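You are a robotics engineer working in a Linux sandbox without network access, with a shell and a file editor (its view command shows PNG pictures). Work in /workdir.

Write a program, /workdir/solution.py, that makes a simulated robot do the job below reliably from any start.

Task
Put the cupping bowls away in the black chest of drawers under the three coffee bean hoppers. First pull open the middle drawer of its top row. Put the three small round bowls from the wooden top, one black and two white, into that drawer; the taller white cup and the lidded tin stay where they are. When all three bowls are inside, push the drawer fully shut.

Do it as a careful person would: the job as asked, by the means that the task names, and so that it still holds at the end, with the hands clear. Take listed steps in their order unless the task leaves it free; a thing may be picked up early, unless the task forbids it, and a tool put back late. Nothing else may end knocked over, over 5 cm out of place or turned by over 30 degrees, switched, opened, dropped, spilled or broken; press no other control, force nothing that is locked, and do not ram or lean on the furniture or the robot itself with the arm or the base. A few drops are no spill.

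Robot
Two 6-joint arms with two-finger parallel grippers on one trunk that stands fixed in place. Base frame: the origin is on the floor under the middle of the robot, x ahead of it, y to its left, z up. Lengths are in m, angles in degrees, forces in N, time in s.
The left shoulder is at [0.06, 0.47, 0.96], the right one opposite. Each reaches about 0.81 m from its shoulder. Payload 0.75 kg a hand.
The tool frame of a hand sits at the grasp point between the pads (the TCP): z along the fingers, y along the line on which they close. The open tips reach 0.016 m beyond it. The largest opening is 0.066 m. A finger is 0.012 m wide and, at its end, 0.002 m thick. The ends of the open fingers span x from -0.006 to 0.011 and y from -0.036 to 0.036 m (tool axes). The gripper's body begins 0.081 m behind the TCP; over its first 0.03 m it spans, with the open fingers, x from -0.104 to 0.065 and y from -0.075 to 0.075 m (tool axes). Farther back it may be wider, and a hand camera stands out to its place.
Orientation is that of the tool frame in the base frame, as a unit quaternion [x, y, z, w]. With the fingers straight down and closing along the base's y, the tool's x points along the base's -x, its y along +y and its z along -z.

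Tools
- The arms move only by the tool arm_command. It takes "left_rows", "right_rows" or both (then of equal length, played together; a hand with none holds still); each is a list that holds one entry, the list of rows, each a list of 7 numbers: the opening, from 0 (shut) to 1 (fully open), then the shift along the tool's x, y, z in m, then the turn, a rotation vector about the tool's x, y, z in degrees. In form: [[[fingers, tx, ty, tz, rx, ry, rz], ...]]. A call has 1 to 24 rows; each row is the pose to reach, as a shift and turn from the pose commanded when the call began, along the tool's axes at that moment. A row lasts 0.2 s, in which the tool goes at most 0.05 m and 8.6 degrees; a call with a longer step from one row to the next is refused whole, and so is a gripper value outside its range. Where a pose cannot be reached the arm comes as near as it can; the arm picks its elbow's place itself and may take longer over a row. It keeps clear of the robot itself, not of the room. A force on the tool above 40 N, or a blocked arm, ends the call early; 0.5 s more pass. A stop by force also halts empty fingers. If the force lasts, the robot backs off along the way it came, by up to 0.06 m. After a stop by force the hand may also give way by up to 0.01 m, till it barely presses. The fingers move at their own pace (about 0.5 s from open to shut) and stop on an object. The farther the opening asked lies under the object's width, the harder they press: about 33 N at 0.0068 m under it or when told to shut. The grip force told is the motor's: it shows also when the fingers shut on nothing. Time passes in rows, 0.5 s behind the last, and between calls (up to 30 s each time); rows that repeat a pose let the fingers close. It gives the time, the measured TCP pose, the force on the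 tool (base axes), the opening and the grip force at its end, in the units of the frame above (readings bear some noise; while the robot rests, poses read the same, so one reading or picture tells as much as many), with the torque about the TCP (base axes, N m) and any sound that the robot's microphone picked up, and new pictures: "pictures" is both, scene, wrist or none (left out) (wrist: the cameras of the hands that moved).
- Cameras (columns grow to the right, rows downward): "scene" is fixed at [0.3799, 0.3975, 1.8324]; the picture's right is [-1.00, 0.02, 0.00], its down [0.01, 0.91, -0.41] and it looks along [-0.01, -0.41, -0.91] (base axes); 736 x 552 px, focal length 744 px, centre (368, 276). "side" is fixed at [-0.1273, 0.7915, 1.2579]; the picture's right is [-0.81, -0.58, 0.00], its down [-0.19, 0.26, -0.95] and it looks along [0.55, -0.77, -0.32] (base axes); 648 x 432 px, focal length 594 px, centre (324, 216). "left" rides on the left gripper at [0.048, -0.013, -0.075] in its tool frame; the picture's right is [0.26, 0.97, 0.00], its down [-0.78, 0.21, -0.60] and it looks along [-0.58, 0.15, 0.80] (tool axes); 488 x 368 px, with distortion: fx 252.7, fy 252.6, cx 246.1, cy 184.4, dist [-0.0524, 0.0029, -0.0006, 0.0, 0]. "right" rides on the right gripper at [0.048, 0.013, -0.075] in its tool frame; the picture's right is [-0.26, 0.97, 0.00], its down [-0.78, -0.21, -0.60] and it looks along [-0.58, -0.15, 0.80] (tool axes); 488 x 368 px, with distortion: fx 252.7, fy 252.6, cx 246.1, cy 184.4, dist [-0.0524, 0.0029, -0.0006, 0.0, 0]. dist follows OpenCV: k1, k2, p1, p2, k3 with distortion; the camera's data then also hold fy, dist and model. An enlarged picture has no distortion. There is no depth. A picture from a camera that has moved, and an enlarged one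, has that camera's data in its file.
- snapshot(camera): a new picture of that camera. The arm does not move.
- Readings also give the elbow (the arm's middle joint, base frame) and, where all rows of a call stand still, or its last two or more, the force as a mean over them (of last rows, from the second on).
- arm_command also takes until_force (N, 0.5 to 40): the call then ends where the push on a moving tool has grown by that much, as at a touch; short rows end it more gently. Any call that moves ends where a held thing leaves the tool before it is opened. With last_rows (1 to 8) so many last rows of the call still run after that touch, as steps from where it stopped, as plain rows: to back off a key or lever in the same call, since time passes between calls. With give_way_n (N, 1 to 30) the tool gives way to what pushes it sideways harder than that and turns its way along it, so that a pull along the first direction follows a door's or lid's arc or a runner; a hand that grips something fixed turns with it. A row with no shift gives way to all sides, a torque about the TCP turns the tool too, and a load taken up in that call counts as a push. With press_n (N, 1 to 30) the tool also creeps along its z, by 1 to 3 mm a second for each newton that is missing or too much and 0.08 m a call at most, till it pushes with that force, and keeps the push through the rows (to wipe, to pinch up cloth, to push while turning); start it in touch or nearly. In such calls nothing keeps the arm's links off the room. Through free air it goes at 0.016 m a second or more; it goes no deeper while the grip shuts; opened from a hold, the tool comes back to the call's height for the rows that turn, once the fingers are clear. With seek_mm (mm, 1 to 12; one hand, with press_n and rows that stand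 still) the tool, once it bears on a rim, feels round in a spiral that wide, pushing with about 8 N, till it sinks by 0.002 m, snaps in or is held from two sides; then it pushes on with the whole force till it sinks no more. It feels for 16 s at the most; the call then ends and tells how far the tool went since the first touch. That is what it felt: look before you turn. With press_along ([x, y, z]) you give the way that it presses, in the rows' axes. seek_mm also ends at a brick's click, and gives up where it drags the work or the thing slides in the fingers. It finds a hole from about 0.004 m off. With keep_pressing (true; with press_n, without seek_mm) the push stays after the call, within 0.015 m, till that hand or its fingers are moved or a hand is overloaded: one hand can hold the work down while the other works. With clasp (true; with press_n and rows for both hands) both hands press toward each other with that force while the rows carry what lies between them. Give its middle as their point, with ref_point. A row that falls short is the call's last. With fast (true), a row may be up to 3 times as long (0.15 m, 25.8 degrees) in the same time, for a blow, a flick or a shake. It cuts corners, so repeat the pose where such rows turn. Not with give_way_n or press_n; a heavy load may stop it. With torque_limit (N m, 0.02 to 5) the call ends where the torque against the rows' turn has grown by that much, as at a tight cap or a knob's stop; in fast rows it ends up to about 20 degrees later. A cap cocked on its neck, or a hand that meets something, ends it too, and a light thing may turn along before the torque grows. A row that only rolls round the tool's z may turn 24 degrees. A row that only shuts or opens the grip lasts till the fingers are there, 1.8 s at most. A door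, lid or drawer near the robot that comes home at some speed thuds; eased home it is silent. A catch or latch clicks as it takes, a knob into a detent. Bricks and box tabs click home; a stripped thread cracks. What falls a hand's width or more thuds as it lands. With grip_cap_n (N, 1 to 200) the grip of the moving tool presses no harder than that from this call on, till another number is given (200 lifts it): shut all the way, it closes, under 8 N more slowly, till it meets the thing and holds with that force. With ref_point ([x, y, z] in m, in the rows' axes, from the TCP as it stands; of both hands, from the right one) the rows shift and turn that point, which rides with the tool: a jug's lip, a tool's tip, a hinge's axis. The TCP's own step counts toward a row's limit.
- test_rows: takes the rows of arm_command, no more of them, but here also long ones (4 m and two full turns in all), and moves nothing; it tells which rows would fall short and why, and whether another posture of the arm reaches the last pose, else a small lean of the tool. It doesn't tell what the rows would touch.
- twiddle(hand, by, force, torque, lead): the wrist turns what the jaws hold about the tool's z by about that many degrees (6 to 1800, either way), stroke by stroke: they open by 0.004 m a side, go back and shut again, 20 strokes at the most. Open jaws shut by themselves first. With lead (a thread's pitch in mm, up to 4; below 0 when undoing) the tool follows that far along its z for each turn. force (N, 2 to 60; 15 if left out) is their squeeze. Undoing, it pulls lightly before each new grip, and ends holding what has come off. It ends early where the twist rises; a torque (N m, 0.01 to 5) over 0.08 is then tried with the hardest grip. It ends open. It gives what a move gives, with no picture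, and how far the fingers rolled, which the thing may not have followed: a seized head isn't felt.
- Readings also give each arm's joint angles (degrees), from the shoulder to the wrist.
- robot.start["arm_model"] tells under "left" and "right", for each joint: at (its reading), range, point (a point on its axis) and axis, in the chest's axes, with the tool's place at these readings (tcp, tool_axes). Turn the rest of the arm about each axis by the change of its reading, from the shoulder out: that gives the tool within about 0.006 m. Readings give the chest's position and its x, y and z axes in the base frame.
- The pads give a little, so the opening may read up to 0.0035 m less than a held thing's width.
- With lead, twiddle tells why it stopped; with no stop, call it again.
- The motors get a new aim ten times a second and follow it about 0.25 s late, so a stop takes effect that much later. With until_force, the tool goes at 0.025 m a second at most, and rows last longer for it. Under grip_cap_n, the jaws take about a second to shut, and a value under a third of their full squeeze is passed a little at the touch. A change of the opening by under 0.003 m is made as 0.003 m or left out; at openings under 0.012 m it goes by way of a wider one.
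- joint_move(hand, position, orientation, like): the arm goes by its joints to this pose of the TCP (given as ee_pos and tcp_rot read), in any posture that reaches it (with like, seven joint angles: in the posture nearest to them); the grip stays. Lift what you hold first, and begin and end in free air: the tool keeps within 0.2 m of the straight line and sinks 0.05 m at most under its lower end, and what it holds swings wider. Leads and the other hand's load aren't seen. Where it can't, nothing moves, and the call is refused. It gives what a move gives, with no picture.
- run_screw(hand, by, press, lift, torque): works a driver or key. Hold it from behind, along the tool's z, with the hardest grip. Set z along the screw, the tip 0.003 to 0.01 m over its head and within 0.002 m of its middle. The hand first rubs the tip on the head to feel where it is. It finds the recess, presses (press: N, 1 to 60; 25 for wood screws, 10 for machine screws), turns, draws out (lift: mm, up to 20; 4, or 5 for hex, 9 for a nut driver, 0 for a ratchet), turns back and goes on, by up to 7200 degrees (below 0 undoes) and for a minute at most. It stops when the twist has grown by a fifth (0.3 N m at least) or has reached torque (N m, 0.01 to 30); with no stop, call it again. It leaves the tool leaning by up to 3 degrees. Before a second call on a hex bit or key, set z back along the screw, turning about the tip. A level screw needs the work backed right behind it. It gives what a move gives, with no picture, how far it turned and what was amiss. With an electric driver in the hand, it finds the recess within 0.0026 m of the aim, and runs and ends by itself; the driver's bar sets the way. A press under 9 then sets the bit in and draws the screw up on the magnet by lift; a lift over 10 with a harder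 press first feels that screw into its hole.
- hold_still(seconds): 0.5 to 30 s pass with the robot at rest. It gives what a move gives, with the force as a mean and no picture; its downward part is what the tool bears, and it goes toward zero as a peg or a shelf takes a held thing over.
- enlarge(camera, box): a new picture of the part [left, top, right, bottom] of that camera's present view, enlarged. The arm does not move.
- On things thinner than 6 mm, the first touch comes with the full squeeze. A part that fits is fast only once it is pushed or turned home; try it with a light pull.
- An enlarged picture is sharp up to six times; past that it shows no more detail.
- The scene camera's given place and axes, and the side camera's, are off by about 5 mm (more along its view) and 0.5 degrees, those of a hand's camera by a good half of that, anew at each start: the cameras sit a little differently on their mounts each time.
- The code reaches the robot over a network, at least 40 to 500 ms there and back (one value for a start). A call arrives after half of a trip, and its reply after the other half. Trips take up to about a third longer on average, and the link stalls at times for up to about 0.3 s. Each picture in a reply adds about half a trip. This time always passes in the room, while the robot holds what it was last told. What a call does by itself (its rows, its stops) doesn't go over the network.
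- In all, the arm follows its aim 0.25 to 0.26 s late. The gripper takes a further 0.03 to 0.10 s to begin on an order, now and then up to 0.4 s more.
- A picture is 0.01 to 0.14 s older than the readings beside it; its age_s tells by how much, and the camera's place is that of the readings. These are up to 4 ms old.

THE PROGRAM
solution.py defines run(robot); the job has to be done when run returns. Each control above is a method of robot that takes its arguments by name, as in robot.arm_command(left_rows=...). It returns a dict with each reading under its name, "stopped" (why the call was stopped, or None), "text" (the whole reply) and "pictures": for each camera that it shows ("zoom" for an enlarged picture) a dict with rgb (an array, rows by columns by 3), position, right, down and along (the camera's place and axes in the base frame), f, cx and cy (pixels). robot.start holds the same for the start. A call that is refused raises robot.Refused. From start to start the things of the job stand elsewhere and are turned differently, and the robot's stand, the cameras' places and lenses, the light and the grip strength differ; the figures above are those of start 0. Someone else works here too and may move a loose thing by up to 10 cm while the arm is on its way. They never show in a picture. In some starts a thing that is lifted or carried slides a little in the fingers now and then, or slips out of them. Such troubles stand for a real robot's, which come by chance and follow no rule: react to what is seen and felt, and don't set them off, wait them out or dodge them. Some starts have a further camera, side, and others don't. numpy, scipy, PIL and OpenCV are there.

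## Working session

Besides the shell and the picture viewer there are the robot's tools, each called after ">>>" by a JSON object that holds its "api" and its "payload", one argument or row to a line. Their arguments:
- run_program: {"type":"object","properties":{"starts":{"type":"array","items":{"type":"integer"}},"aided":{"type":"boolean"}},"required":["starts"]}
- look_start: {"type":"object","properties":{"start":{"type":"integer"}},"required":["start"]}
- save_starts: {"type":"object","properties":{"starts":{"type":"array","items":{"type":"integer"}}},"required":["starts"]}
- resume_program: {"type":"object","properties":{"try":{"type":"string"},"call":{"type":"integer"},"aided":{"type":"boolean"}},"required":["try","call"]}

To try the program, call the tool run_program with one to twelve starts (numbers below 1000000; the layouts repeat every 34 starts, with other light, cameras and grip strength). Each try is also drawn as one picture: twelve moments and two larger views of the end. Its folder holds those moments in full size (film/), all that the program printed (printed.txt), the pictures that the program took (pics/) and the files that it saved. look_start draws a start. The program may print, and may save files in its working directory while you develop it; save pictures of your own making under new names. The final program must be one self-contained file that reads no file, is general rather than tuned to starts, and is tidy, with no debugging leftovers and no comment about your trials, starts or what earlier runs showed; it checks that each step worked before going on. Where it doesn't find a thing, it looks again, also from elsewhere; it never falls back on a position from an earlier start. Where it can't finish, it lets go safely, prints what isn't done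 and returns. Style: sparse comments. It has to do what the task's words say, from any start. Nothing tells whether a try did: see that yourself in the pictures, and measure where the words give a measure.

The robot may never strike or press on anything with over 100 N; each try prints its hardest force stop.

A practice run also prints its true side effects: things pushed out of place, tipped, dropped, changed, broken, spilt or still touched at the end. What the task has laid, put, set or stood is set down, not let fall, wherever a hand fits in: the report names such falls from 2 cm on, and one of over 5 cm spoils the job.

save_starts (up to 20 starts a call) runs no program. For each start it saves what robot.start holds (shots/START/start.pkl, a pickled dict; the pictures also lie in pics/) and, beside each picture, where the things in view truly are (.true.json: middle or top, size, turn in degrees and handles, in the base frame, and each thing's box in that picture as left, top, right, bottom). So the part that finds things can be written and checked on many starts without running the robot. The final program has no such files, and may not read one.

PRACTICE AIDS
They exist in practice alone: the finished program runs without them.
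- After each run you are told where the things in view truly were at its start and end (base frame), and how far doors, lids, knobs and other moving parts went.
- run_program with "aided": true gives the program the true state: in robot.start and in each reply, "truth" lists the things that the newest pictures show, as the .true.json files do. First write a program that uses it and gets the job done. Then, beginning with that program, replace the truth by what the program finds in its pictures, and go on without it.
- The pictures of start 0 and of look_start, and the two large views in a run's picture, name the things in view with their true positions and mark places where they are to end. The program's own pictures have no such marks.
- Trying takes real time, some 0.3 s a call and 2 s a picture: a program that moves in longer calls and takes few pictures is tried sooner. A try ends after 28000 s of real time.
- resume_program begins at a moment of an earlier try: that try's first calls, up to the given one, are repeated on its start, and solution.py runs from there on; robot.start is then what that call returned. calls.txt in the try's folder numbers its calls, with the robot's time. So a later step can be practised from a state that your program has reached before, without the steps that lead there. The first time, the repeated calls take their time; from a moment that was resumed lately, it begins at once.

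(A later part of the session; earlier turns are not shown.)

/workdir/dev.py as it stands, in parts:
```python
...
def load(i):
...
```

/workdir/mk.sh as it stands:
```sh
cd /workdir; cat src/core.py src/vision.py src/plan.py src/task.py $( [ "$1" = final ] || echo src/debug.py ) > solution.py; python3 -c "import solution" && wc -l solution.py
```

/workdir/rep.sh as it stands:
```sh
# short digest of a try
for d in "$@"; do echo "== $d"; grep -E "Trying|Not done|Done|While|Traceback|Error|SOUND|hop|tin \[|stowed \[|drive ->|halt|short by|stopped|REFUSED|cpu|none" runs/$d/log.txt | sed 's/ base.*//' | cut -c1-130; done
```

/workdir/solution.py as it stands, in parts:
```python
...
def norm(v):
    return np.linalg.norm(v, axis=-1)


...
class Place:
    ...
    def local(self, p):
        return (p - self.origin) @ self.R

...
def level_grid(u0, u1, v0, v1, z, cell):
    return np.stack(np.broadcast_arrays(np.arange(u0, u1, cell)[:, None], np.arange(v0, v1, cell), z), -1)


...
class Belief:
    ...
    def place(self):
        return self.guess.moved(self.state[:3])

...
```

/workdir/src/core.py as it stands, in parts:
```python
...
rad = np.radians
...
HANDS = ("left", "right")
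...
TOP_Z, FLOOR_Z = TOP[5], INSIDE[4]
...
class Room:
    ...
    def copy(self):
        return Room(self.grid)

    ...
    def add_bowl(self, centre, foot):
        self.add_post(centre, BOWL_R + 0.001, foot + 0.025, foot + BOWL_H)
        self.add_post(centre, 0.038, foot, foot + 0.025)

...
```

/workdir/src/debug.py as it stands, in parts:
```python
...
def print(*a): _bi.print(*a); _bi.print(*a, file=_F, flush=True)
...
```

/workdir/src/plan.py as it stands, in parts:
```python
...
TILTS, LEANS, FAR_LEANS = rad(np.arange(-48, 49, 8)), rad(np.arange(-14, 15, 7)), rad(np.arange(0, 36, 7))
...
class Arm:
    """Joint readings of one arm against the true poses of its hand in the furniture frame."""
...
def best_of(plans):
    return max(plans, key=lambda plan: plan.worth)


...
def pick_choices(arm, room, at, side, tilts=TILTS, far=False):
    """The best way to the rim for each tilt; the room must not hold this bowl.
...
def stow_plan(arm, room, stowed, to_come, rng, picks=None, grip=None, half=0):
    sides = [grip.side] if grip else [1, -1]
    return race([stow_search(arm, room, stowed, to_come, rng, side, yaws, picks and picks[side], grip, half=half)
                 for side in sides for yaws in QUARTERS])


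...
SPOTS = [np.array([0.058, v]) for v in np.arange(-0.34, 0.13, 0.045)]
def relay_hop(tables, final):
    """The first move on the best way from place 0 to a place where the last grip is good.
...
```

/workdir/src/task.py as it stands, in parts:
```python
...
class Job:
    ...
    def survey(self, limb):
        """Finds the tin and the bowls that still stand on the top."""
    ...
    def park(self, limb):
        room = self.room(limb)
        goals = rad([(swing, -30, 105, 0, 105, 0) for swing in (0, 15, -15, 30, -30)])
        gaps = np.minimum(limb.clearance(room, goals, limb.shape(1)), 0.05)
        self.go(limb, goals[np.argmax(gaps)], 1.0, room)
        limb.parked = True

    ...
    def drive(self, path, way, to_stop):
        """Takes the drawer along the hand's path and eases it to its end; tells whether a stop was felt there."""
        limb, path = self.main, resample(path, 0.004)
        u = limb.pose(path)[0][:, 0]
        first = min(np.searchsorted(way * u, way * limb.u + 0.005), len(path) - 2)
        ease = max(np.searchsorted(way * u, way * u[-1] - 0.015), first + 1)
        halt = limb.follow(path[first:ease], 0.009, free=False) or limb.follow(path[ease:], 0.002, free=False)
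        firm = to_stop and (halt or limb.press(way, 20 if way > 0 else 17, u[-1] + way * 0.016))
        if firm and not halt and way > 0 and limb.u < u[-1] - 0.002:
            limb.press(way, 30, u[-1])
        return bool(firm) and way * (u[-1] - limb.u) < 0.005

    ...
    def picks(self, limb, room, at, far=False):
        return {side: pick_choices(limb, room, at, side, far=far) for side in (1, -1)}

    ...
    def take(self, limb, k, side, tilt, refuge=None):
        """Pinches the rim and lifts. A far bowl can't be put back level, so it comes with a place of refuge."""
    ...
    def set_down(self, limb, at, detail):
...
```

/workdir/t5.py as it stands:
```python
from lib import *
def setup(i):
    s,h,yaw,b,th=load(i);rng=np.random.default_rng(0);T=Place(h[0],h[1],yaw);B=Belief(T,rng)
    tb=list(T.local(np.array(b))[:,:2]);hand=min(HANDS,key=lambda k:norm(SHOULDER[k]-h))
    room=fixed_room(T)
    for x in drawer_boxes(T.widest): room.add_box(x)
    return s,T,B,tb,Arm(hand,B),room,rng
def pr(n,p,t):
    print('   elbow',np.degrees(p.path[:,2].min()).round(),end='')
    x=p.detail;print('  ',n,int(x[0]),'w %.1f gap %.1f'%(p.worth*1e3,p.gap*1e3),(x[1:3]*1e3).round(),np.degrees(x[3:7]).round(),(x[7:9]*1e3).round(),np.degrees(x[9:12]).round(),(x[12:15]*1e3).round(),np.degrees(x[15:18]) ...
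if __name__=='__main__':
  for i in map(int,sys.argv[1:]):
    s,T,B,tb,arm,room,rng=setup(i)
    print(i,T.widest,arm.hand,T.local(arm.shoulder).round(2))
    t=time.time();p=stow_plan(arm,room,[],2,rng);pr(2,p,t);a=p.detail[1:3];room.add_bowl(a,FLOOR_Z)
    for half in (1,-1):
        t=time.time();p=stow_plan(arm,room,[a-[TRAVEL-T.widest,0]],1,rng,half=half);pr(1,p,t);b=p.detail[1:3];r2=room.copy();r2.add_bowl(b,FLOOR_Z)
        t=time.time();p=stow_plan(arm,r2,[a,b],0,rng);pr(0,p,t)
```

>>> {"api": "run_program", "payload": {
  "starts": [3,29,7]
}}

```text
start 3: the program ran to its end; ended at 442 s after 171 calls; force stops 0; side effects: none; picture: runs/023_start3/film.png
truly, at the start (base frame, m): top spare lid drawer middle [0.623, 0.185, 0.754], slid to 0.0 (shut 0.0, open 0.218); cupping bowl middle [0.542, -0.131, 0.93], turned 18.0 degrees; cupping bowl middle [0.55, 0.035, 0.93], turned 90.0 degrees; cupping bowl middle [0.675, -0.095, 0.93], turned 90.0 degrees; kenya bean bin lever middle [0.645, 0.264, 1.166], turned to -0.0 degrees (shut 0.0, open 50.0); decaf bean bin lever middle [0.645, 0.054, 1.166], turned to -0.0 degrees (shut 0.0, open 50.0)
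truly, at the end (base frame, m): top spare lid drawer middle [0.405, 0.185, 0.754], slid to 0.2184 (shut 0.0, open 0.218); cupping bowl middle [0.392, 0.13, 0.726], turned -46.0 degrees; inside of the top spare lid drawer top [0.46, 0.185, 0.696], turned -90.0 degrees; cupping bowl middle [0.48, 0.18, 0.726], turned 105.0 degrees; cupping bowl middle [0.675, -0.095, 0.93], turned 90.0 degrees; brazil bean bin lever middle [0.645, 0.474, 1.166], turned to -0.0 degrees (shut 0.0, open 50.0); locker door ten middle [0.251, 0.873, 1.208], turned to 0.0 degrees (shut 0.0, open 95.0); locker door fourteen middle [0.251, 0.873, 0.982], turned to 0.0 degrees (shut 0.0, open 95.0); kenya bean bin lever middle [0.645, 0.264, 1.166], turned to -0.0 degrees (shut 0.0, open 50.0)
truly, parts that move: top spare lid drawer slides from 0 (shut) to 218 (open) mm: 0 at the start, 0 to 218.4 on the way, 218.4 at the end; kenya bean bin lever turns from 0 (shut) to 50 (open) degrees: -0 at the start, -0 to -0 on the way, -0 at the end; decaf bean bin lever turns from 0 (shut) to 50 (open) degrees: -0 at the start, -0 to -0 on the way, -0 at the end; brazil bean bin lever turns from 0 (shut) to 50 (open) degrees: -0 at the start, -0 to -0 on the way, -0 at the end; locker door ten turns from 0 (shut) to 95 (open) degrees: 0 at the start, 0 to 0 on the way, 0 at the end; locker door fourteen turns from 0 (shut) to 95 (open) degrees: 0 at the start, 0 to 0 on the way, 0 at the end; decaf bean bin hopper lid turns from 0 (shut) to 100 (open) degrees: -0 at the start, -0 to -0 on the way, -0 at the end; top sachet drawer slides from 0 (shut) to 218 (open) mm: 0 at the start, 0 to 0 on the way, 0 at the end
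Trying again: no bowl can be brought into the drawer
Trying again: no bowl can be brought into the drawer
Trying again: no bowl can be brought into the drawer
Trying again: no bowl can be brought into the drawer
Trying again: no bowl can be brought into the drawer
Trying again: no bowl can be brought into the drawer
Trying again: no bowl can be brought into the drawer
Trying again: no bowl can be brought into the drawer
Trying again: no bowl can be brought into the drawer
Trying again: no bowl can be brought into the drawer
Trying again: no bowl can be brought into the drawer
Trying again: no bowl can be brought into the drawer
Trying again: no bowl can be brought into the drawer
Not done: no bowl can be brought into the drawer. 2 of 3 bowls are in the drawer, which stands 0.215 m open.
cpu 186 looks 58 MB 238

start 29: the program ran to its end; ended at 419 s after 167 calls; force stops 0; side effects: none; picture: runs/023_start29/film.png
truly, at the start (base frame, m): top spare lid drawer middle [0.673, 0.335, 0.754], slid to 0.0 (shut 0.0, open 0.218); cupping bowl middle [0.62, 0.042, 0.93], turned 90.0 degrees; cupping bowl middle [0.6, 0.162, 0.93], turned 90.0 degrees; cupping bowl middle [0.66, -0.074, 0.93], turned 94.0 degrees; locker door ten middle [0.301, 1.023, 1.208], turned to 0.0 degrees (shut 0.0, open 95.0); locker door fourteen middle [0.301, 1.023, 0.982], turned to 0.0 degrees (shut 0.0, open 95.0); locker door nine middle [0.101, 1.023, 1.208], turned to 0.0 degrees (shut 0.0, open 95.0); locker door thirteen middle [0.101, 1.023, 0.982], turned to 0.0 degrees (shut 0.0, open 95.0); locker door eleven middle [0.501, 1.023, 1.208], turned to 0.0 degrees (shut 0.0, open 95.0); locker door fifteen middle [0.501, 1.023, 0.982], turned to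 0.0 degrees (shut 0.0, open 95.0); locker door eighteen middle [0.301, 1.023, 0.758], turned to 0.0 degrees (shut 0.0, open 95.0); locker door seventeen middle [0.101, 1.023, 0.758], turned to 0.0 degrees (shut 0.0, open 95.0)
truly, at the end (base frame, m): top spare lid drawer middle [0.455, 0.335, 0.754], slid to 0.2184 (shut 0.0, open 0.218); cupping bowl middle [0.449, 0.39, 0.726], turned -149.0 degrees; inside of the top spare lid drawer top [0.51, 0.335, 0.696], turned -90.0 degrees; cupping bowl middle [0.555, 0.343, 0.726], turned 138.0 degrees; cupping bowl middle [0.66, -0.074, 0.93], turned 94.0 degrees
truly, parts that move: top spare lid drawer slides from 0 (shut) to 218 (open) mm: 0 at the start, 0 to 218.4 on the way, 218.4 at the end; locker door ten turns from 0 (shut) to 95 (open) degrees: 0 at the start, 0 to 0 on the way, 0 at the end; locker door fourteen turns from 0 (shut) to 95 (open) degrees: 0 at the start, 0 to 0 on the way, 0 at the end; locker door nine turns from 0 (shut) to 95 (open) degrees: 0 at the start, 0 to 0 on the way, 0 at the end; locker door thirteen turns from 0 (shut) to 95 (open) degrees: 0 at the start, 0 to 0 on the way, 0 at the end; locker door eleven turns from 0 (shut) to 95 (open) degrees: 0 at the start, 0 to 0 on the way, 0 at the end; locker door fifteen turns from 0 (shut) to 95 (open) degrees: 0 at the start, 0 to 0 on the way, 0 at the end; locker door eighteen turns from 0 (shut) to 95 (open) degrees: 0 at the start, 0 to 0 on the way, 0 at the end
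Trying again: the bowl is no longer where it was seen
Trying again: no bowl can be brought into the drawer
Trying again: no bowl can be brought into the drawer
Trying again: no bowl can be brought into the drawer
Trying again: no bowl can be brought into the drawer
Trying again: no bowl can be brought into the drawer
Trying again: no bowl can be brought into the drawer
Trying again: no bowl can be brought into the drawer
Trying again: no bowl can be brought into the drawer
Trying again: no bowl can be brought into the drawer
Trying again: no bowl can be brought into the drawer
Trying again: no bowl can be brought into the drawer
Trying again: no bowl can be brought into the drawer
Not done: no bowl can be brought into the drawer. 2 of 3 bowls are in the drawer, which stands 0.217 m open.
cpu 186 looks 57 MB 240

start 7: the program ran to its end; ended at 551 s after 222 calls; force stops 0; side effects: none; picture: runs/023_start7/film.png
truly, at the start (base frame, m): top spare lid drawer middle [0.573, 0.135, 0.754], slid to 0.0 (shut 0.0, open 0.218); cupping bowl middle [0.486, -0.132, 0.93], turned -113.0 degrees; cupping bowl middle [0.5, 0.014, 0.93], turned 90.0 degrees; cupping bowl middle [0.732, -0.202, 0.93], turned 18.0 degrees; decaf bean bin lever middle [0.595, 0.004, 1.166], turned to -0.0 degrees (shut 0.0, open 50.0); kenya bean bin lever middle [0.595, 0.214, 1.166], turned to -0.0 degrees (shut 0.0, open 50.0)
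truly, at the end (base frame, m): top spare lid drawer middle [0.573, 0.135, 0.754], slid to -0.0 (shut 0.0, open 0.218); cupping bowl middle [0.572, 0.19, 0.726], turned 91.0 degrees; cupping bowl middle [0.669, 0.14, 0.726], turned 178.0 degrees; cupping bowl middle [0.573, 0.086, 0.726], turned 88.0 degrees; brazil bean bin lever middle [0.595, 0.424, 1.166], turned to -0.0 degrees (shut 0.0, open 50.0); locker door ten middle [0.201, 0.823, 1.208], turned to 0.0 degrees (shut 0.0, open 95.0); locker door fourteen middle [0.201, 0.823, 0.982], turned to 0.0 degrees (shut 0.0, open 95.0); locker door eleven middle [0.401, 0.823, 1.208], turned to 0.0 degrees (shut 0.0, open 95.0); locker door fifteen middle [0.401, 0.823, 0.982], turned to 0.0 degrees (shut 0.0, open 95.0); bean cup middle [0.62, 0.48, 0.955], turned 90.0 degrees; kenya bean bin lever middle [0.595, 0.214, 1.166], turned to -0.0 degrees (shut 0.0, open 50.0); locker door nine middle [0.001, 0.823, 1.208], turned to 0.0 degrees (shut 0.0, open 95.0)
truly, parts that move: top spare lid drawer slides from 0 (shut) to 218 (open) mm: 0 at the start, 0 to 218.4 on the way, -0 at the end; decaf bean bin lever turns from 0 (shut) to 50 (open) degrees: -0 at the start, -0 to -0 on the way, -0 at the end; kenya bean bin lever turns from 0 (shut) to 50 (open) degrees: -0 at the start, -0 to -0 on the way, -0 at the end; brazil bean bin lever turns from 0 (shut) to 50 (open) degrees: -0 at the start, -0 to -0 on the way, -0 at the end; locker door ten turns from 0 (shut) to 95 (open) degrees: 0 at the start, 0 to 0 on the way, 0 at the end; locker door fourteen turns from 0 (shut) to 95 (open) degrees: 0 at the start, 0 to 0 on the way, 0 at the end; locker door eleven turns from 0 (shut) to 95 (open) degrees: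 0 at the start, 0 to 0 on the way, 0 at the end; locker door fifteen turns from 0 (shut) to 95 (open) degrees: 0 at the start, 0 to 0 on the way, 0 at the end
Done: the three bowls are in the drawer and it is shut.
cpu 111 looks 55 MB 278
```

```bash
cd /workdir; grep -E "hop|RELAY|bowls \[" runs/023_start3/log.txt | head -12| cut -c1-150; grep -E "hop|RELAY|bowls \[" runs/023_start29/log.txt | head -14| cut -c1-150;  grep -E "RELAY|hop|TAKE|SET_DOWN|grip sc|near|jaws|bowls \[|halt|force" runs/023_start7/log.txt | cut -c1-150 | tail -42; grep -L thud runs/0{18,19,20}_*/log.txt
```

```text
  26.3  bowls [[65, -150], [58, -316], [191, -278]] tin [293, -249] base [[551, 33], [544, -132], [677, -94]]
 108.6  bowls [[64, -151], [58, -317], [191, -278]] tin [291, -249] base [[550, 37], [544, -129], [676, -90]]
 173.0  bowls [[58, -315], [191, -278]] tin [294, -249] base [[545, -128], [677, -91]]
 173.0 RELAY 0.001
 173.0   hop (np.float64(-0.10160000000000001), 'right', np.int64(1), np.int64(2))
 173.0   hop (np.float64(-0.10160000000000001), 'right', np.int64(3), np.int64(0))
 173.0 RELAY -0.001
 173.0   hop (np.float64(0.0053615033065227274), 'left', np.int64(7), np.int64(0))
 227.3  bowls [[63, -71], [191, -278]] tin [292, -249] base [[549, 116], [677, -91]]
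 295.5  bowls [[191, -278]] tin [291, -249] base [[678, -91]]
 295.5 RELAY 0.001
 295.5   hop (np.float64(-0.10160000000000001), 'right', np.int64(8), np.int64(0))
  25.4  bowls [[65, -173], [85, -294], [125, -407]] tin [291, -271] base [[597, 163], [617, 42], [656, -72]]
  90.6  bowls [[66, -173], [84, -294], [124, -408]] tin [292, -271] base [[600, 164], [618, 42], [657, -72]]
 142.2  bowls [[86, -295], [125, -407]] tin [291, -272] base [[619, 42], [658, -70]]
 142.2 RELAY 0.001
 142.2   hop (np.float64(-0.10160000000000001), 'right', np.int64(5), np.int64(0))
 142.2   hop (np.float64(-0.10160000000000001), 'right', np.int64(2), np.int64(0))
 142.2 RELAY -0.001
 142.2   hop (np.float64(0.006779691301507573), 'left', np.int64(5), np.int64(1))
 171.6  bowls [[96, -239], [125, -409]] tin [290, -272] base [[631, 98], [659, -73]]
 171.6 RELAY 0.001
 171.6   hop (np.float64(-0.10160000000000001), 'right', np.int64(5), np.int64(0))
 171.6   hop (np.float64(-0.10160000000000001), 'right', np.int64(1), np.int64(0))
 171.6 RELAY -0.001
 171.6   hop (np.float64(0.006779691301507573), 'left', np.int64(5), np.int64(1))
 187.2   hop (np.float64(0.020215488275804525), 'right', np.int64(5), np.int64(11))
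 213.4  bowls [[55, -267], [299, -339]] tin [287, -220] base [[482, -129], [727, -200]]
 213.4 TAKE right 0 1 0.6981317007977318
 218.8     near 0.21 [55, -268] moved [0, -1]
 225.9     near 0.19 [55, -267] moved [0, 1]
 230.6    jaws 0.0 w 0.0049
 234.0     grip sc 26 tilt 39 lean 8 centre [0, 43, 3]
 234.0 SET_DOWN right
 238.4     grip sc 27 tilt 38 lean 8 centre [-1, 44, 3]
 244.4    jaws 0.5 w 0.0328
 260.2  bowls [[58, -159], [297, -337]] tin [287, -220] base [[486, -20], [726, -197]]
 260.2 TAKE left 0 -1.0 0.395758398082577
 275.7     near 0.25 [59, -159] moved [1, 0]
 279.8     near 0.18 [59, -159] moved [0, 0]
 284.2    jaws 0.0 w 0.0041
 288.8     grip sc 21 tilt 15 lean -8 centre [-6, -44, 7]
 300.4     grip sc 19 tilt 18 lean -8 centre [-8, -43, 7]
 304.9     grip sc 18 tilt 15 lean -8 centre [-9, -43, 6]
 312.3    jaws 0.3 w 0.0203
 331.9  bowls [[297, -338]] tin [287, -220] base [[726, -197]]
 331.9 RELAY 0.001
 331.9   hop (np.float64(-0.10160000000000001), 'right', np.int64(7), np.int64(0))
 331.9 RELAY -0.001
 331.9   hop (np.float64(0.006602633708462494), 'right', np.int64(6), np.int64(13))
 357.1  bowls [[299, -337]] tin [287, -220] base [[728, -196]]
 357.1 TAKE right 0 -1 -0.8377580409572782
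 367.2     near 0.35 [302, -337] moved [4, 0]
 370.8     near 0.26 [301, -338] moved [-1, -1]
 375.3    jaws 0.0 w 0.0068
 378.6     grip sc 15 tilt -46 lean -9 centre [-5, -42, 6]
 378.6 SET_DOWN right
 398.0     grip sc 13 tilt -45 lean -8 centre [-5, -42, 5]
 408.9    jaws 0.5 w 0.0331
 425.1  bowls [[56, -106]] tin [287, -220] base [[484, 34]]
 425.1 TAKE left 0 1.0 0.2895763861164548
 436.5     near 0.33 [55, -108] moved [-1, -2]
 442.1     near 0.3 [55, -108] moved [0, 0]
 448.8    jaws 0.0 w 0.0056
 452.9     grip sc 16 tilt 20 lean 5 centre [-2, 43, 4]
 457.4     grip sc 13 tilt 21 lean 5 centre [-1, 44, 2]
 462.0     grip sc 27 tilt 21 lean 5 centre [-2, 45, 2]
 470.8    jaws 0.3 w 0.0196
runs/019_start148/log.txt
```

```bash
cd /workdir; cat > t17.py <<'EOF'
from t5 import *
from multiprocessing import Pool
A=np.load('far.npy');A=A[(A[:,4]<0.005)&(A[:,5]<0.785)]
def lay(i):
    s,T,B,tb,arm,room,rng=setup(int(i));out=[]
    r2=room.copy();a=stow_plan(arm,r2,[],2,rng).detail[1:3];r2.add_bowl(a,FLOOR_Z);b=stow_plan(arm,r2,[a],1,rng,half=1).detail[1:3];r2.add_bowl(b,FLOOR_Z)
    ideal=stow_plan(arm,r2,[a,b],0,rng)
    last=(ideal.detail[0]<0)*len(TILTS)+np.argmin(np.abs(TILTS-ideal.detail[4]))
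    arms={h:Arm(h,B) for h in HANDS}
    spot={h:[sum([pick_choices(x,room,p,sd) for sd in (1,-1)],[]) for p in SPOTS] for h,x in arms.items()}
    for _,k,u,v,w,d in A[A[:,0]==i]:
        res=[]
        for far in (False,True):
            ch={h:[sum([pick_choices(x,room,np.array([u,v]),sd,far=far) for sd in (1,-1)],[])]+spot[h] for h,x in arms.items()}
            tables={h:np.array([[p.worth for p in row] for row in rows]) for h,rows in ch.items()}
            worth,hand,to,idx=relay_hop(tables,tables[arm.hand][:,last]);res.append('%.1f %s %d %s'%(worth*1e3,hand,to,np.degrees(ch[hand][0][idx].detail[2:]).round()))
        out.append('%d d %.3f | %s | %s'%(i,d,*res))
    return out
if __name__=='__main__':
    with Pool(2) as P:
        for o in P.map(lay,sorted(set(A[:,0]))): print('\n'.join(o))
    for i,at in ((3,(.191,-.278)),(29,(.125,-.407))):
        s,T,B,tb,arm,room,rng=setup(i);a=Arm('right',B)
        for L in (21,28,35):
            FAR_LEANS=rad([L]);p=best_of([p for sd in (1,-1) for p in pick_choices(a,room,np.array(at),sd,far=True) if abs(p.detail[3])>.65]);print(i,L,p.worth,np.degrees(p.path[2]).round())
EOF
python3 t17.py
```

```text
0 d 0.770 | -149.3 right 5 [14. 48.] | 6.1 right 5 [35. 48.]
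1 d 0.736 | 1.9 left 4 [ 14. -48.] | 9.2 left 4 [21. 48.]
1 d 0.734 | 2.8 left 4 [ 14. -48.] | 9.3 left 4 [ 14. -48.]
1 d 0.738 | 0.8 left 4 [ 14. -48.] | 9.1 left 4 [21. 48.]
1 d 0.742 | -1.7 left 4 [14. 48.] | 9.0 left 4 [21. 48.]
1 d 0.756 | -23.7 left 4 [ 14. -48.] | 7.7 left 4 [ 28. -48.]
1 d 0.757 | -26.2 left 4 [14. 48.] | 7.7 left 4 [28. 48.]
1 d 0.752 | -9.9 left 4 [ 14. -48.] | 7.8 left 4 [ 28. -48.]
1 d 0.727 | -4.8 left 4 [  0. -48.] | 7.9 left 4 [28. 48.]
1 d 0.721 | 1.8 left 4 [ 7. 48.] | 9.2 left 4 [21. 48.]
1 d 0.742 | -5.0 left 4 [ 14. -48.] | 7.9 left 4 [21. 48.]
1 d 0.720 | 1.3 left 4 [14. 48.] | 9.0 left 4 [21. 48.]
1 d 0.725 | 1.8 left 4 [14. 48.] | 9.2 left 4 [ 21. -48.]
3 d 0.765 | -83.6 right 7 [14. 48.] | 6.1 right 6 [ 35. -48.]
3 d 0.749 | -6.0 right 6 [ 14. -48.] | 7.7 right 5 [ 28. -48.]
3 d 0.774 | -157.4 right 7 [ 14. -48.] | 3.5 right 6 [35. 48.]
3 d 0.741 | -1.1 right 6 [14. 48.] | 8.8 right 5 [ 21. -48.]
3 d 0.735 | 1.9 right 6 [ 14. -48.] | 9.0 right 5 [21. 48.]
6 d 0.736 | 1.5 right 5 [14. 48.] | 9.2 right 5 [ 21. -48.]
6 d 0.741 | -1.3 right 5 [14. 48.] | 9.1 right 5 [ 21. -48.]
7 d 0.743 | -2.3 right 7 [14. 48.] | 9.0 right 7 [ 21. -48.]
8 d 0.753 | -9.1 right 5 [14. 48.] | 7.8 right 5 [28. 48.]
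8 d 0.780 | -170.4 right 5 [ 14. -48.] | 0.4 right 5 [ 35. -48.]
8 d 0.761 | -54.0 right 5 [14. 48.] | 6.3 right 5 [35. 40.]
24 d 0.773 | -156.6 right 7 [ 14. -48.] | 4.2 right 7 [ 35. -48.]
24 d 0.774 | -157.8 right 7 [ 14. -48.] | 3.9 right 7 [ 35. -48.]
24 d 0.781 | -171.9 right 7 [ 14. -48.] | -0.3 right 7 [35. 48.]
24 d 0.756 | -22.9 right 7 [ 14. -48.] | 7.8 right 7 [ 28. -48.]
27 d 0.767 | -119.6 left 5 [ 14. -48.] | 6.2 left 5 [35. 48.]
27 d 0.757 | -31.1 right 4 [ 14. -48.] | 7.5 right 3 [ 28. -48.]
27 d 0.735 | 2.1 right 4 [ 14. -48.] | 9.0 right 3 [21. 48.]
27 d 0.770 | -150.7 left 5 [14. 48.] | 5.8 left 5 [35. 48.]
27 d 0.764 | -79.0 right 4 [ 14. -48.] | 6.0 right 3 [ 35. -48.]
29 d 0.737 | 1.2 left 6 [ 14. -48.] | 9.2 left 6 [21. 48.]
29 d 0.764 | -76.0 left 6 [ 14. -48.] | 6.2 left 6 [ 35. -40.]
29 d 0.779 | -167.3 left 6 [ 14. -48.] | 1.2 left 6 [ 35. -48.]
29 d 0.776 | -161.8 left 6 [ 14. -48.] | 2.7 left 6 [ 35. -48.]
29 d 0.754 | -11.4 left 6 [14. 48.] | 7.8 left 6 [28. 48.]
29 d 0.739 | -0.1 left 6 [ 14. -48.] | 9.1 left 6 [21. 48.]
29 d 0.776 | -161.7 right 3 [14. 48.] | 1.5 right 1 [35. 48.]
29 d 0.776 | -162.3 right 3 [ 14. -48.] | 1.3 right 1 [ 35. -48.]
29 d 0.777 | -163.7 right 3 [14. 48.] | 1.0 right 1 [35. 48.]
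33 d 0.764 | -73.9 left 5 [14. 48.] | 6.2 left 5 [35. 40.]
33 d 0.757 | -26.1 left 5 [14. 48.] | 7.7 left 5 [28. 48.]
33 d 0.750 | -6.6 left 5 [14. 48.] | 7.9 left 5 [28. 48.]
33 d 0.735 | 2.0 right 4 [14. 48.] | 9.0 right 3 [ 21. -48.]
33 d 0.763 | -68.2 left 5 [14. 48.] | 6.3 left 5 [35. 40.]
3 21 0.01202192144539099 [ 32.  45.  54. -23.  34.  54.]
3 28 0.01202192144539099 [ 32.  45.  54. -23.  34.  54.]
3 35 0.01202192144539099 [ 32.  45.  54. -23.  34.  54.]
29 21 0.012076663077554587 [ 34.  44.  55.  20.  33. 130.]
29 28 0.012076663077554587 [ 34.  44.  55.  20.  33. 130.]
29 35 0.012076663077554587 [ 34.  44.  55.  20.  33. 130.]
```

```bash
cd /workdir; sed -i 's/way \* u\[-1\] - 0.015), first + 1)/way * u[-1] - 0.04), first + 1)/' src/task.py; grep -n "ease = " src/task.py; sh mk.sh; cat > far_harness.txt <<'EOF'

_od = Job.open_drawer
def _open(self):
    r = _od(self)
    if r:
        self.survey(self.main)
        sh = {h: self.belief.place.local(l.shoulder)[:2] for h, l in self.limbs.items()}
        reach = lambda at: min(norm(s - at) for s in sh.values())
        k = int(np.argmax([reach(b) for b in self.bowls])); at = self.bowls[k]
        hand = min(sh, key=lambda h: norm(sh[h] - at)); limb = self.limbs[hand]
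        G = [g for g in level_grid(0.06, 0.36, -0.41, -0.1, 0, 0.005).reshape(-1, 3)[:, :2] if abs(reach(g) - 0.768) < 0.003 and norm(sh[hand] - g) < 0.772
             and norm(g - self.tin) > 0.11 and all(norm(g - b) > 0.11 for j, b in enumerate(self.bowls) if j != k)]
        goal = min(G, key=lambda g: norm(g - at))
        if limb is not self.main:
            self.park(self.main); self.survey(limb); k = int(np.argmin(norm(np.array(self.bowls) - at)))
        room = self.room(limb, without=k)
        a, b = (sum(self.picks(limb, room, x, True).values(), []) for x in (at, goal))
        n = int(np.argmax([min(x.worth, y.worth) for x, y in zip(a, b)])); d = b[n].detail
        print('HARNESS', hand, at, goal, a[n].worth, b[n].worth, np.degrees(d[1:]))
        self.take(limb, k, d[0], d[3], (goal, d)); self.set_down(limb, goal, d)
    return r
Job.open_drawer = _open
EOF
cat far_harness.txt >> solution.py; python3 -c "import solution"
```

```text
322:        ease = max(np.searchsorted(way * u, way * u[-1] - 0.04), first + 1)
1645 solution.py
```

>>> {"api": "run_program", "payload": {
  "starts": [1,7,8]
}}

```text
start 1: the program ran to its end; ended at 439 s after 218 calls; force stops 9, the hardest at 40 N; side effects: none; picture: runs/024_start1/film.png
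truly, at the start (base frame, m): top spare lid drawer middle [0.522, 0.501, 0.754], slid to 0.0 (shut 0.0, open 0.218); cupping bowl middle [0.687, 0.241, 0.93], turned -109.0 degrees; cupping bowl middle [0.545, 0.374, 0.93], turned 135.0 degrees; cupping bowl middle [0.725, 0.371, 0.93], turned 135.0 degrees; kenya bean bin lever middle [0.482, 0.572, 1.166], turned to -0.0 degrees (shut 0.0, open 50.0); brazil bean bin lever middle [0.333, 0.721, 1.166], turned to -0.0 degrees (shut 0.0, open 50.0); decaf bean bin lever middle [0.63, 0.424, 1.166], turned to -0.0 degrees (shut 0.0, open 50.0); bean cup middle [0.311, 0.778, 0.955], turned 135.0 degrees
truly, at the end (base frame, m): top spare lid drawer middle [0.522, 0.501, 0.754], slid to -0.0 (shut 0.0, open 0.218); cupping bowl middle [0.499, 0.555, 0.726], turned 53.0 degrees; cupping bowl middle [0.6, 0.592, 0.726], turned 15.0 degrees; cupping bowl middle [0.56, 0.471, 0.726], turned 24.0 degrees; kenya bean bin lever middle [0.482, 0.572, 1.166], turned to -0.0 degrees (shut 0.0, open 50.0); brazil bean bin lever middle [0.333, 0.721, 1.166], turned to -0.0 degrees (shut 0.0, open 50.0); bean cup middle [0.311, 0.778, 0.955], turned 135.0 degrees; decaf bean bin lever middle [0.63, 0.424, 1.166], turned to -0.0 degrees (shut 0.0, open 50.0); kenya bean bin hopper lid middle [0.471, 0.641, 1.466], turned to -0.0 degrees (shut 0.0, open 100.0); top napkin drawer middle [0.31, 0.713, 0.754], slid to 0.0 (shut 0.0, open 0.218)
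truly, parts that move: top spare lid drawer slides from 0 (shut) to 218 (open) mm: 0 at the start, 0 to 218.4 on the way, -0 at the end; kenya bean bin lever turns from 0 (shut) to 50 (open) degrees: -0 at the start, -0 to -0 on the way, -0 at the end; brazil bean bin lever turns from 0 (shut) to 50 (open) degrees: -0 at the start, -0 to -0 on the way, -0 at the end; decaf bean bin lever turns from 0 (shut) to 50 (open) degrees: -0 at the start, -0 to -0 on the way, -0 at the end; kenya bean bin hopper lid turns from 0 (shut) to 100 (open) degrees: -0 at the start, -0 to -0 on the way, -0 at the end; top napkin drawer slides from 0 (shut) to 218 (open) mm: 0 at the start, 0 to 0 on the way, 0 at the end; decaf bean bin hopper lid turns from 0 (shut) to 100 (open) degrees: -0 at the start, -0 to -0 on the way, -0 at the end; top sachet drawer slides from 0 (shut) to 218 (open) mm: 0 at the start, 0 to 0 on the way, 0 at the end
HARNESS left [ 0.189 -0.234] [ 0.25 -0.31] 0.006749782062922449 -0.003312657295780058 [270.  21.  48.]
Trying again: the left arm was halted: stopped in row 3 (left hand): the force on the tool passed its limit at 40 N (the readings are from after the stop); the commanded pose is now the measured one
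HARNESS left [ 0.246 -0.304] [ 0.25 -0.31] -0.0015150329862006853 -0.004140032988645407 [261.  35.  32.]
Trying again: the left arm was halted: stopped in row 9 (left hand): the held thing left the tool; the commanded pose is now the measured one
Done: the three bowls are in the drawer and it is shut.
cpu 113 looks 58 MB 292

start 7: the program ran to its end; ended at 653 s after 261 calls; force stops 0; side effects: none; picture: runs/024_start7/film.png
truly, at the start (base frame, m): top spare lid drawer middle [0.573, 0.135, 0.754], slid to 0.0 (shut 0.0, open 0.218); cupping bowl middle [0.486, -0.132, 0.93], turned -113.0 degrees; cupping bowl middle [0.5, 0.014, 0.93], turned 90.0 degrees; cupping bowl middle [0.732, -0.202, 0.93], turned 18.0 degrees; decaf bean bin lever middle [0.595, 0.004, 1.166], turned to -0.0 degrees (shut 0.0, open 50.0); kenya bean bin lever middle [0.595, 0.214, 1.166], turned to -0.0 degrees (shut 0.0, open 50.0)
truly, at the end (base frame, m): top spare lid drawer middle [0.573, 0.135, 0.754], slid to -0.0 (shut 0.0, open 0.218); cupping bowl middle [0.567, 0.071, 0.726], turned -106.0 degrees; cupping bowl middle [0.671, 0.094, 0.726], turned -111.0 degrees; cupping bowl middle [0.588, 0.182, 0.726], turned -141.0 degrees; brazil bean bin lever middle [0.595, 0.424, 1.166], turned to -0.0 degrees (shut 0.0, open 50.0); locker door ten middle [0.201, 0.823, 1.208], turned to 0.0 degrees (shut 0.0, open 95.0); locker door fourteen middle [0.201, 0.823, 0.982], turned to 0.0 degrees (shut 0.0, open 95.0); locker door eleven middle [0.401, 0.823, 1.208], turned to 0.0 degrees (shut 0.0, open 95.0); locker door fifteen middle [0.401, 0.823, 0.982], turned to 0.0 degrees (shut 0.0, open 95.0); bean cup middle [0.62, 0.48, 0.955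], turned 90.0 degrees; kenya bean bin lever middle [0.595, 0.214, 1.166], turned to -0.0 degrees (shut 0.0, open 50.0); locker door nine middle [0.001, 0.823, 1.208], turned to 0.0 degrees (shut 0.0, open 95.0)
truly, parts that move: top spare lid drawer slides from 0 (shut) to 218 (open) mm: 0 at the start, 0 to 218.4 on the way, -0 at the end; decaf bean bin lever turns from 0 (shut) to 50 (open) degrees: -0 at the start, -0 to -0 on the way, -0 at the end; kenya bean bin lever turns from 0 (shut) to 50 (open) degrees: -0 at the start, -0 to -0 on the way, -0 at the end; brazil bean bin lever turns from 0 (shut) to 50 (open) degrees: -0 at the start, -0 to -0 on the way, -0 at the end; locker door ten turns from 0 (shut) to 95 (open) degrees: 0 at the start, 0 to 0 on the way, 0 at the end; locker door fourteen turns from 0 (shut) to 95 (open) degrees: 0 at the start, 0 to 0 on the way, 0 at the end; locker door eleven turns from 0 (shut) to 95 (open) degrees: 0 at the start, 0 to 0 on the way, 0 at the end; locker door fifteen turns from 0 (shut) to 95 (open) degrees: 0 at the start, 0 to 0 on the way, 0 at the end
HARNESS right [ 0.297 -0.337] [ 0.345 -0.325] 0.012137123112989399 0.007767808794934845 [333.  35.  48.]
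Trying again: the left arm was halted: stopped in row 7 (left hand): the held thing left the tool; the commanded pose is now the measured one
Done: the three bowls are in the drawer and it is shut.
cpu 155 looks 65 MB 284

start 8: the program ran to its end; ended at 525 s after 239 calls; force stops 0; side effects: none; picture: runs/024_start8/film.png
truly, at the start (base frame, m): top spare lid drawer middle [0.573, 0.235, 0.754], slid to 0.0 (shut 0.0, open 0.218); cupping bowl middle [0.527, -0.111, 0.93], turned -42.0 degrees; cupping bowl middle [0.5, 0.044, 0.93], turned 90.0 degrees; cupping bowl middle [0.689, -0.181, 0.93], turned -176.0 degrees; kenya bean bin lever middle [0.595, 0.314, 1.166], turned to -0.0 degrees (shut 0.0, open 50.0); decaf bean bin lever middle [0.595, 0.104, 1.166], turned to -0.0 degrees (shut 0.0, open 50.0); brazil bean bin lever middle [0.595, 0.524, 1.166], turned to -0.0 degrees (shut 0.0, open 50.0)
truly, at the end (base frame, m): top spare lid drawer middle [0.573, 0.235, 0.754], slid to -0.0 (shut 0.0, open 0.218); cupping bowl middle [0.568, 0.295, 0.726], turned 122.0 degrees; cupping bowl middle [0.664, 0.232, 0.726], turned 91.0 degrees; cupping bowl middle [0.568, 0.181, 0.726], turned -125.0 degrees; brazil bean bin lever middle [0.595, 0.524, 1.166], turned to -0.0 degrees (shut 0.0, open 50.0); kenya bean bin lever middle [0.595, 0.314, 1.166], turned to -0.0 degrees (shut 0.0, open 50.0); bean cup middle [0.62, 0.58, 0.955], turned 90.0 degrees
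truly, parts that move: top spare lid drawer slides from 0 (shut) to 218 (open) mm: 0 at the start, 0 to 218.4 on the way, -0 at the end; kenya bean bin lever turns from 0 (shut) to 50 (open) degrees: -0 at the start, -0 to -0 on the way, -0 at the end; decaf bean bin lever turns from 0 (shut) to 50 (open) degrees: -0 at the start, -0 to -0 on the way, -0 at the end; brazil bean bin lever turns from 0 (shut) to 50 (open) degrees: -0 at the start, -0 to -0 on the way, -0 at the end; decaf bean bin hopper lid turns from 0 (shut) to 100 (open) degrees: -0 at the start, -0 to -0 on the way, -0 at the end; kenya bean bin hopper lid turns from 0 (shut) to 100 (open) degrees: -0 at the start, -0 to -0 on the way, -0 at the end; second spare lid drawer slides from 0 (shut) to 218 (open) mm: 0 at the start, 0 to 0 on the way, 0 at the end; top napkin drawer slides from 0 (shut) to 218 (open) mm: 0 at the start, 0 to 0 on the way, 0 at the end
HARNESS right [ 0.254 -0.416] [ 0.33  -0.405] 0.01262800774548627 0.007748346648975007 [252.  35. -48.]
Done: the three bowls are in the drawer and it is shut.
cpu 135 looks 63 MB 281
```

```bash
cd /workdir; for s in 1 7 8; do echo == $s; grep -E "HARNESS|RELAY|hop|TAKE|SET_DOWN|STOW|grip sc|jaws 0.0|bowls \[|stowed \[|force|left the|SOUND|Trying" runs/024_start$s/log.txt | sed 's/(the readings.*//; s/; the comm.*//; s/ base.*//; s/lead \[[^]]*\]//' | cut -c1-190 | awk '/HARNESS/{c=1} c' | head -48; done
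```

```text
== 1
HARNESS left [ 0.189 -0.234] [ 0.25 -0.31] 0.006749782062922449 -0.003312657295780058 [270.  21.  48.]
  71.8 TAKE left 1 1 0.8377580409572782
  88.2    jaws 0.0 w 0.0042
  91.1     grip sc 29 tilt 43 lean 5 centre [1, 43, 1]
  91.1 SET_DOWN left
  94.5     grip sc 40 tilt 43 lean 5 centre [1, 44, 0]
  97.1    mv l at [188, -308, 961] err [1, 1, 1] [1, 1, 0] F [1, -1, -2] w 4  el 31 stopped in row 4 (left hand): the force on the tool passed its limit at 40 N 
  99.4    mv l at [186, -308, 958] err [-2, 0, -2] [1, 0, -1] F [-14, 20, -7] w 4  el 32 stopped in row 3 (left hand): the force on the tool passed its limit at 40 N 
 101.8    mv l at [187, -308, 955] err [0, 1, -5] [1, 0, 0] F [-4, 4, -5] w 4  el 33 stopped in row 3 (left hand): the force on the tool passed its limit at 40 N 
 104.2    mv l at [187, -308, 957] err [0, 1, -4] [1, 0, 0] F [8, -11, 0] w 4  el 33 stopped in row 3 (left hand): the force on the tool passed its limit at 40 N 
 106.4    mv l at [188, -307, 954] err [0, 2, -7] [1, 0, 0] F [-10, 15, -6] w 4  el 34 stopped in row 3 (left hand): the force on the tool passed its limit at 40 N 
Trying again: the left arm was halted: stopped in row 3 (left hand): the force on the tool passed its limit at 40 N 
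 106.4 SET_DOWN left
 107.9     grip sc 37 tilt 43 lean 5 centre [1, 45, 0]
 110.4    mv l at [185, -308, 957] err [-1, 1, -3] [1, 1, -1] F [-3, 6, -4] w 4  el 33 stopped in row 4 (left hand): the force on the tool passed its limit at 40 N 
 112.7    mv l at [186, -308, 956] err [-1, 1, -4] [1, 0, 0] F [-9, 11, -6] w 4  el 34 stopped in row 3 (left hand): the force on the tool passed its limit at 40 N 
 115.0    mv l at [185, -308, 955] err [-1, 1, -5] [1, 0, -1] F [-14, 18, -7] w 4  el 34 stopped in row 3 (left hand): the force on the tool passed its limit at 40 N 
 119.2    mv l at [185, -310, 962] err [-1, -1, 14] [0, 0, 0] F [-14, 20, -7] w 4  el 34 stopped in row 3 (left hand): the force on the tool passed its limit at 40 N 
 142.8  bowls [[64, -107], [71, -298], [246, -304]] tin [290, -205]
HARNESS left [ 0.246 -0.304] [ 0.25 -0.31] -0.0015150329862006853 -0.004140032988645407 [261.  35.  32.]
 142.8 TAKE left 2 1 0.5585053606381855
 159.8    jaws 0.0 w 0.0038
 162.2     grip sc 18 tilt 33 lean 4 centre [6, 43, -4]
 162.2 SET_DOWN left
 164.1     grip sc 26 tilt 34 lean 3 centre [6, 45, -6]
 184.3  bowls [[63, -108], [70, -300], [228, -305]] tin [289, -206]
 184.3 TAKE left 0 -1.0 0.7780685905060566
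 203.4    jaws 0.0 w 0.0073
 205.2     grip sc 45 tilt 44 lean -6 centre [5, -42, 1]
 205.2 STOW 2
 209.9    mv l at [-73, -20, 987] err [17, -14, 12] [-9, -15, -3] F [1, 1, -5] w 0  el 119 stopped in row 9 (left hand): the held thing left the tool
Trying again: the left arm was halted: stopped in row 9 (left hand): the held thing left the tool
 239.0  bowls [[72, -299], [227, -303]] tin [289, -206]
 244.9  stowed [[21, 9]]
 244.9 TAKE left 0 -1.0 0.5343400428089273
 265.9    jaws 0.0 w 0.0042
 268.9     grip sc 20 tilt 28 lean -2 centre [6, -41, -1]
 268.9 STOW 1
 279.8     grip sc 36 tilt 29 lean -1 centre [6, -42, -4]
 283.7     grip sc 25 tilt 29 lean -1 centre [5, -41, -4]
 300.2  stowed [[-77, 54], [21, 7]]
 307.2  bowls [[228, -303]] tin [291, -206]
 307.2 RELAY 0.001
 307.2   hop (np.float64(-0.008716755614963878), 'left', np.int64(3), np.int64(0))
 307.2 RELAY -0.001
 307.2   hop (np.float64(0.007726428647331744), 'left', np.int64(3), np.int64(12))
 307.2 TAKE left 0 1 0.8377580409572782
 329.1    jaws 0.0 w 0.0038
== 7
HARNESS right [ 0.297 -0.337] [ 0.345 -0.325] 0.012137123112989399 0.007767808794934845 [333.  35.  48.]
 140.3 TAKE right 2 1 0.8377580409572782
 155.7    jaws 0.0 w 0.0065
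 160.5     grip sc 31 tilt 46 lean 6 centre [2, 43, 0]
 160.5 SET_DOWN right
 164.3     grip sc 27 tilt 46 lean 6 centre [2, 45, 1]
 189.6  bowls [[66, -121], [54, -267], [327, -335]] tin [287, -220]
 189.6 TAKE left 0 1.0 0.7771881691276015
 211.9    jaws 0.0 w 0.004
 215.3     grip sc 13 tilt 59 lean 10 centre [6, 43, -5]
 215.3 STOW 2
 221.1    mv l at [-10, -89, 1038] err [52, -93, 63] [4, -21, -73] F [1, -3, -1] w 0  el 96 stopped in row 7 (left hand): the held thing left the tool
Trying again: the left arm was halted: stopped in row 7 (left hand): the held thing left the tool
 255.9  bowls [[53, -267], [328, -335]] tin [287, -221]
 262.6  stowed [[3, -40]]
 262.6 RELAY 0.003752185782534033
 262.6   hop (np.float64(0.0209126061160355), 'right', np.int64(6), np.int64(13))
 293.0  bowls [[55, -267], [330, -335]] tin [287, -221]
 293.0 TAKE right 0 -1 -0.8377580409572782
 316.1    jaws 0.0 w 0.0092
 319.4     grip sc 14 tilt -44 lean -7 centre [-4, -42, 8]
 319.4 SET_DOWN right
 333.9     grip sc 16 tilt -40 lean -6 centre [-5, -42, 6]
 360.0  bowls [[60, -109], [328, -335]] tin [287, -221]
 360.0 TAKE left 0 1.0 0.40166693499089395
 390.8    jaws 0.0 w 0.0059
 395.0     grip sc 10 tilt 30 lean 11 centre [4, 44, 0]
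 395.0 STOW 1
 399.7     grip sc -4 tilt 30 lean 11 centre [4, 44, 0]
 405.5     grip sc 11 tilt 29 lean 9 centre [2, 43, 2]
 427.1  stowed [[2, -41], [-99, -67]]
 437.5  bowls [[329, -335]] tin [287, -221]
 437.5 RELAY 0.001
 437.5   hop (np.float64(-0.008909709630269822), 'right', np.int64(6), np.int64(0))
 437.5 RELAY -0.001
 437.5   hop (np.float64(0.007617581434496992), 'right', np.int64(5), np.int64(0))
 464.3  bowls [[330, -335]] tin [287, -221]
 464.3 TAKE right 0 1 -0.8377580409572782
 479.3    jaws 0.0 w 0.0065
 484.1     grip sc 9 tilt -44 lean 9 centre [-8, 46, 4]
 484.1 SET_DOWN right
 490.9     grip sc 9 tilt -48 lean 9 centre [-7, 43, 6]
 517.7  bowls [[61, -151]] tin [287, -221]
 517.7 TAKE left 0 -1.0 0.2811350240679527
 539.9    jaws 0.0 w 0.0052
 545.0     grip sc 15 tilt 16 lean -9 centre [-5, -44, 8]
 545.0 STOW 0
 556.5     grip sc 22 tilt 17 lean -9 centre [-5, -44, 8]
== 8
HARNESS right [ 0.254 -0.416] [ 0.33  -0.405] 0.01262800774548627 0.007748346648975007 [252.  35. -48.]
 107.1 TAKE right 2 1 -0.8377580409572782
 117.5    jaws 0.0 w 0.0051
 121.4     grip sc 16 tilt -46 lean 8 centre [0, 44, 7]
 121.4 SET_DOWN right
 124.7     grip sc 15 tilt -43 lean 9 centre [2, 45, 6]
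 146.2  bowls [[64, -192], [93, -346], [321, -399]] tin [291, -290]
 146.2 TAKE left 0 -1.0 0.7271017022668788
 163.4    jaws 0.0 w 0.007
 166.4     grip sc 34 tilt 40 lean -6 centre [-2, -44, 5]
 166.4 STOW 2
 171.3     grip sc 32 tilt 41 lean -6 centre [-2, -43, 4]
 174.8     grip sc 39 tilt 40 lean -7 centre [-2, -42, 4]
 193.9  stowed [[-3, -4]]
 201.7  bowls [[94, -346], [322, -399]] tin [291, -290]
 201.7 RELAY 0.001
 201.7   hop (np.float64(0.021692645251306923), 'right', np.int64(4), np.int64(11))
 231.6  bowls [[94, -345], [324, -397]] tin [291, -291]
 231.6 TAKE right 0 1 0.6981317007977318
 242.3    jaws 0.0 w 0.0064
 245.3     grip sc 21 tilt 38 lean 7 centre [3, 47, 3]
 245.3 SET_DOWN right
 248.4     grip sc 20 tilt 38 lean 6 centre [4, 48, 1]
 270.2  bowls [[58, -213], [322, -399]] tin [291, -290]
 270.2 TAKE left 0 -1.0 0.4117803626154927
 294.4    jaws 0.0 w 0.0035
 298.3     grip sc 12 tilt 22 lean -4 centre [-2, -41, 6]
 298.3 STOW 1
 309.9     grip sc 27 tilt 23 lean -4 centre [-3, -41, 5]
 313.6     grip sc 20 tilt 23 lean -5 centre [-3, -40, 6]
 332.2  stowed [[-3, -4], [-97, 61]]
 339.6  bowls [[322, -399]] tin [290, -291]
 339.6 RELAY 0.001
 339.6   hop (np.float64(-0.02834347781956216), 'right', np.int64(5), np.int64(13))
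 339.6 RELAY -0.001
 339.6   hop (np.float64(0.007727975152050825), 'right', np.int64(5), np.int64(12))
 364.6  bowls [[323, -396]] tin [291, -291]
 364.6 TAKE right 0 1 0.8377580409572782
 378.4    jaws 0.0 w 0.0067
 383.3     grip sc 17 tilt 45 lean 8 centre [3, 44, 1]
 383.3 SET_DOWN right
 390.9     grip sc 28 tilt 43 lean 6 centre [6, 47, -1]
 412.9  bowls [[61, -166]] tin [291, -290]
 412.9 TAKE left 0 1.0 0.25595699982884795
 435.6    jaws 0.0 w 0.0032
 439.2     grip sc 18 tilt 14 lean 6 centre [-9, 44, 5]
 439.2 STOW 0
 443.8     grip sc 24 tilt 15 lean 6 centre [-10, 44, 5]
```

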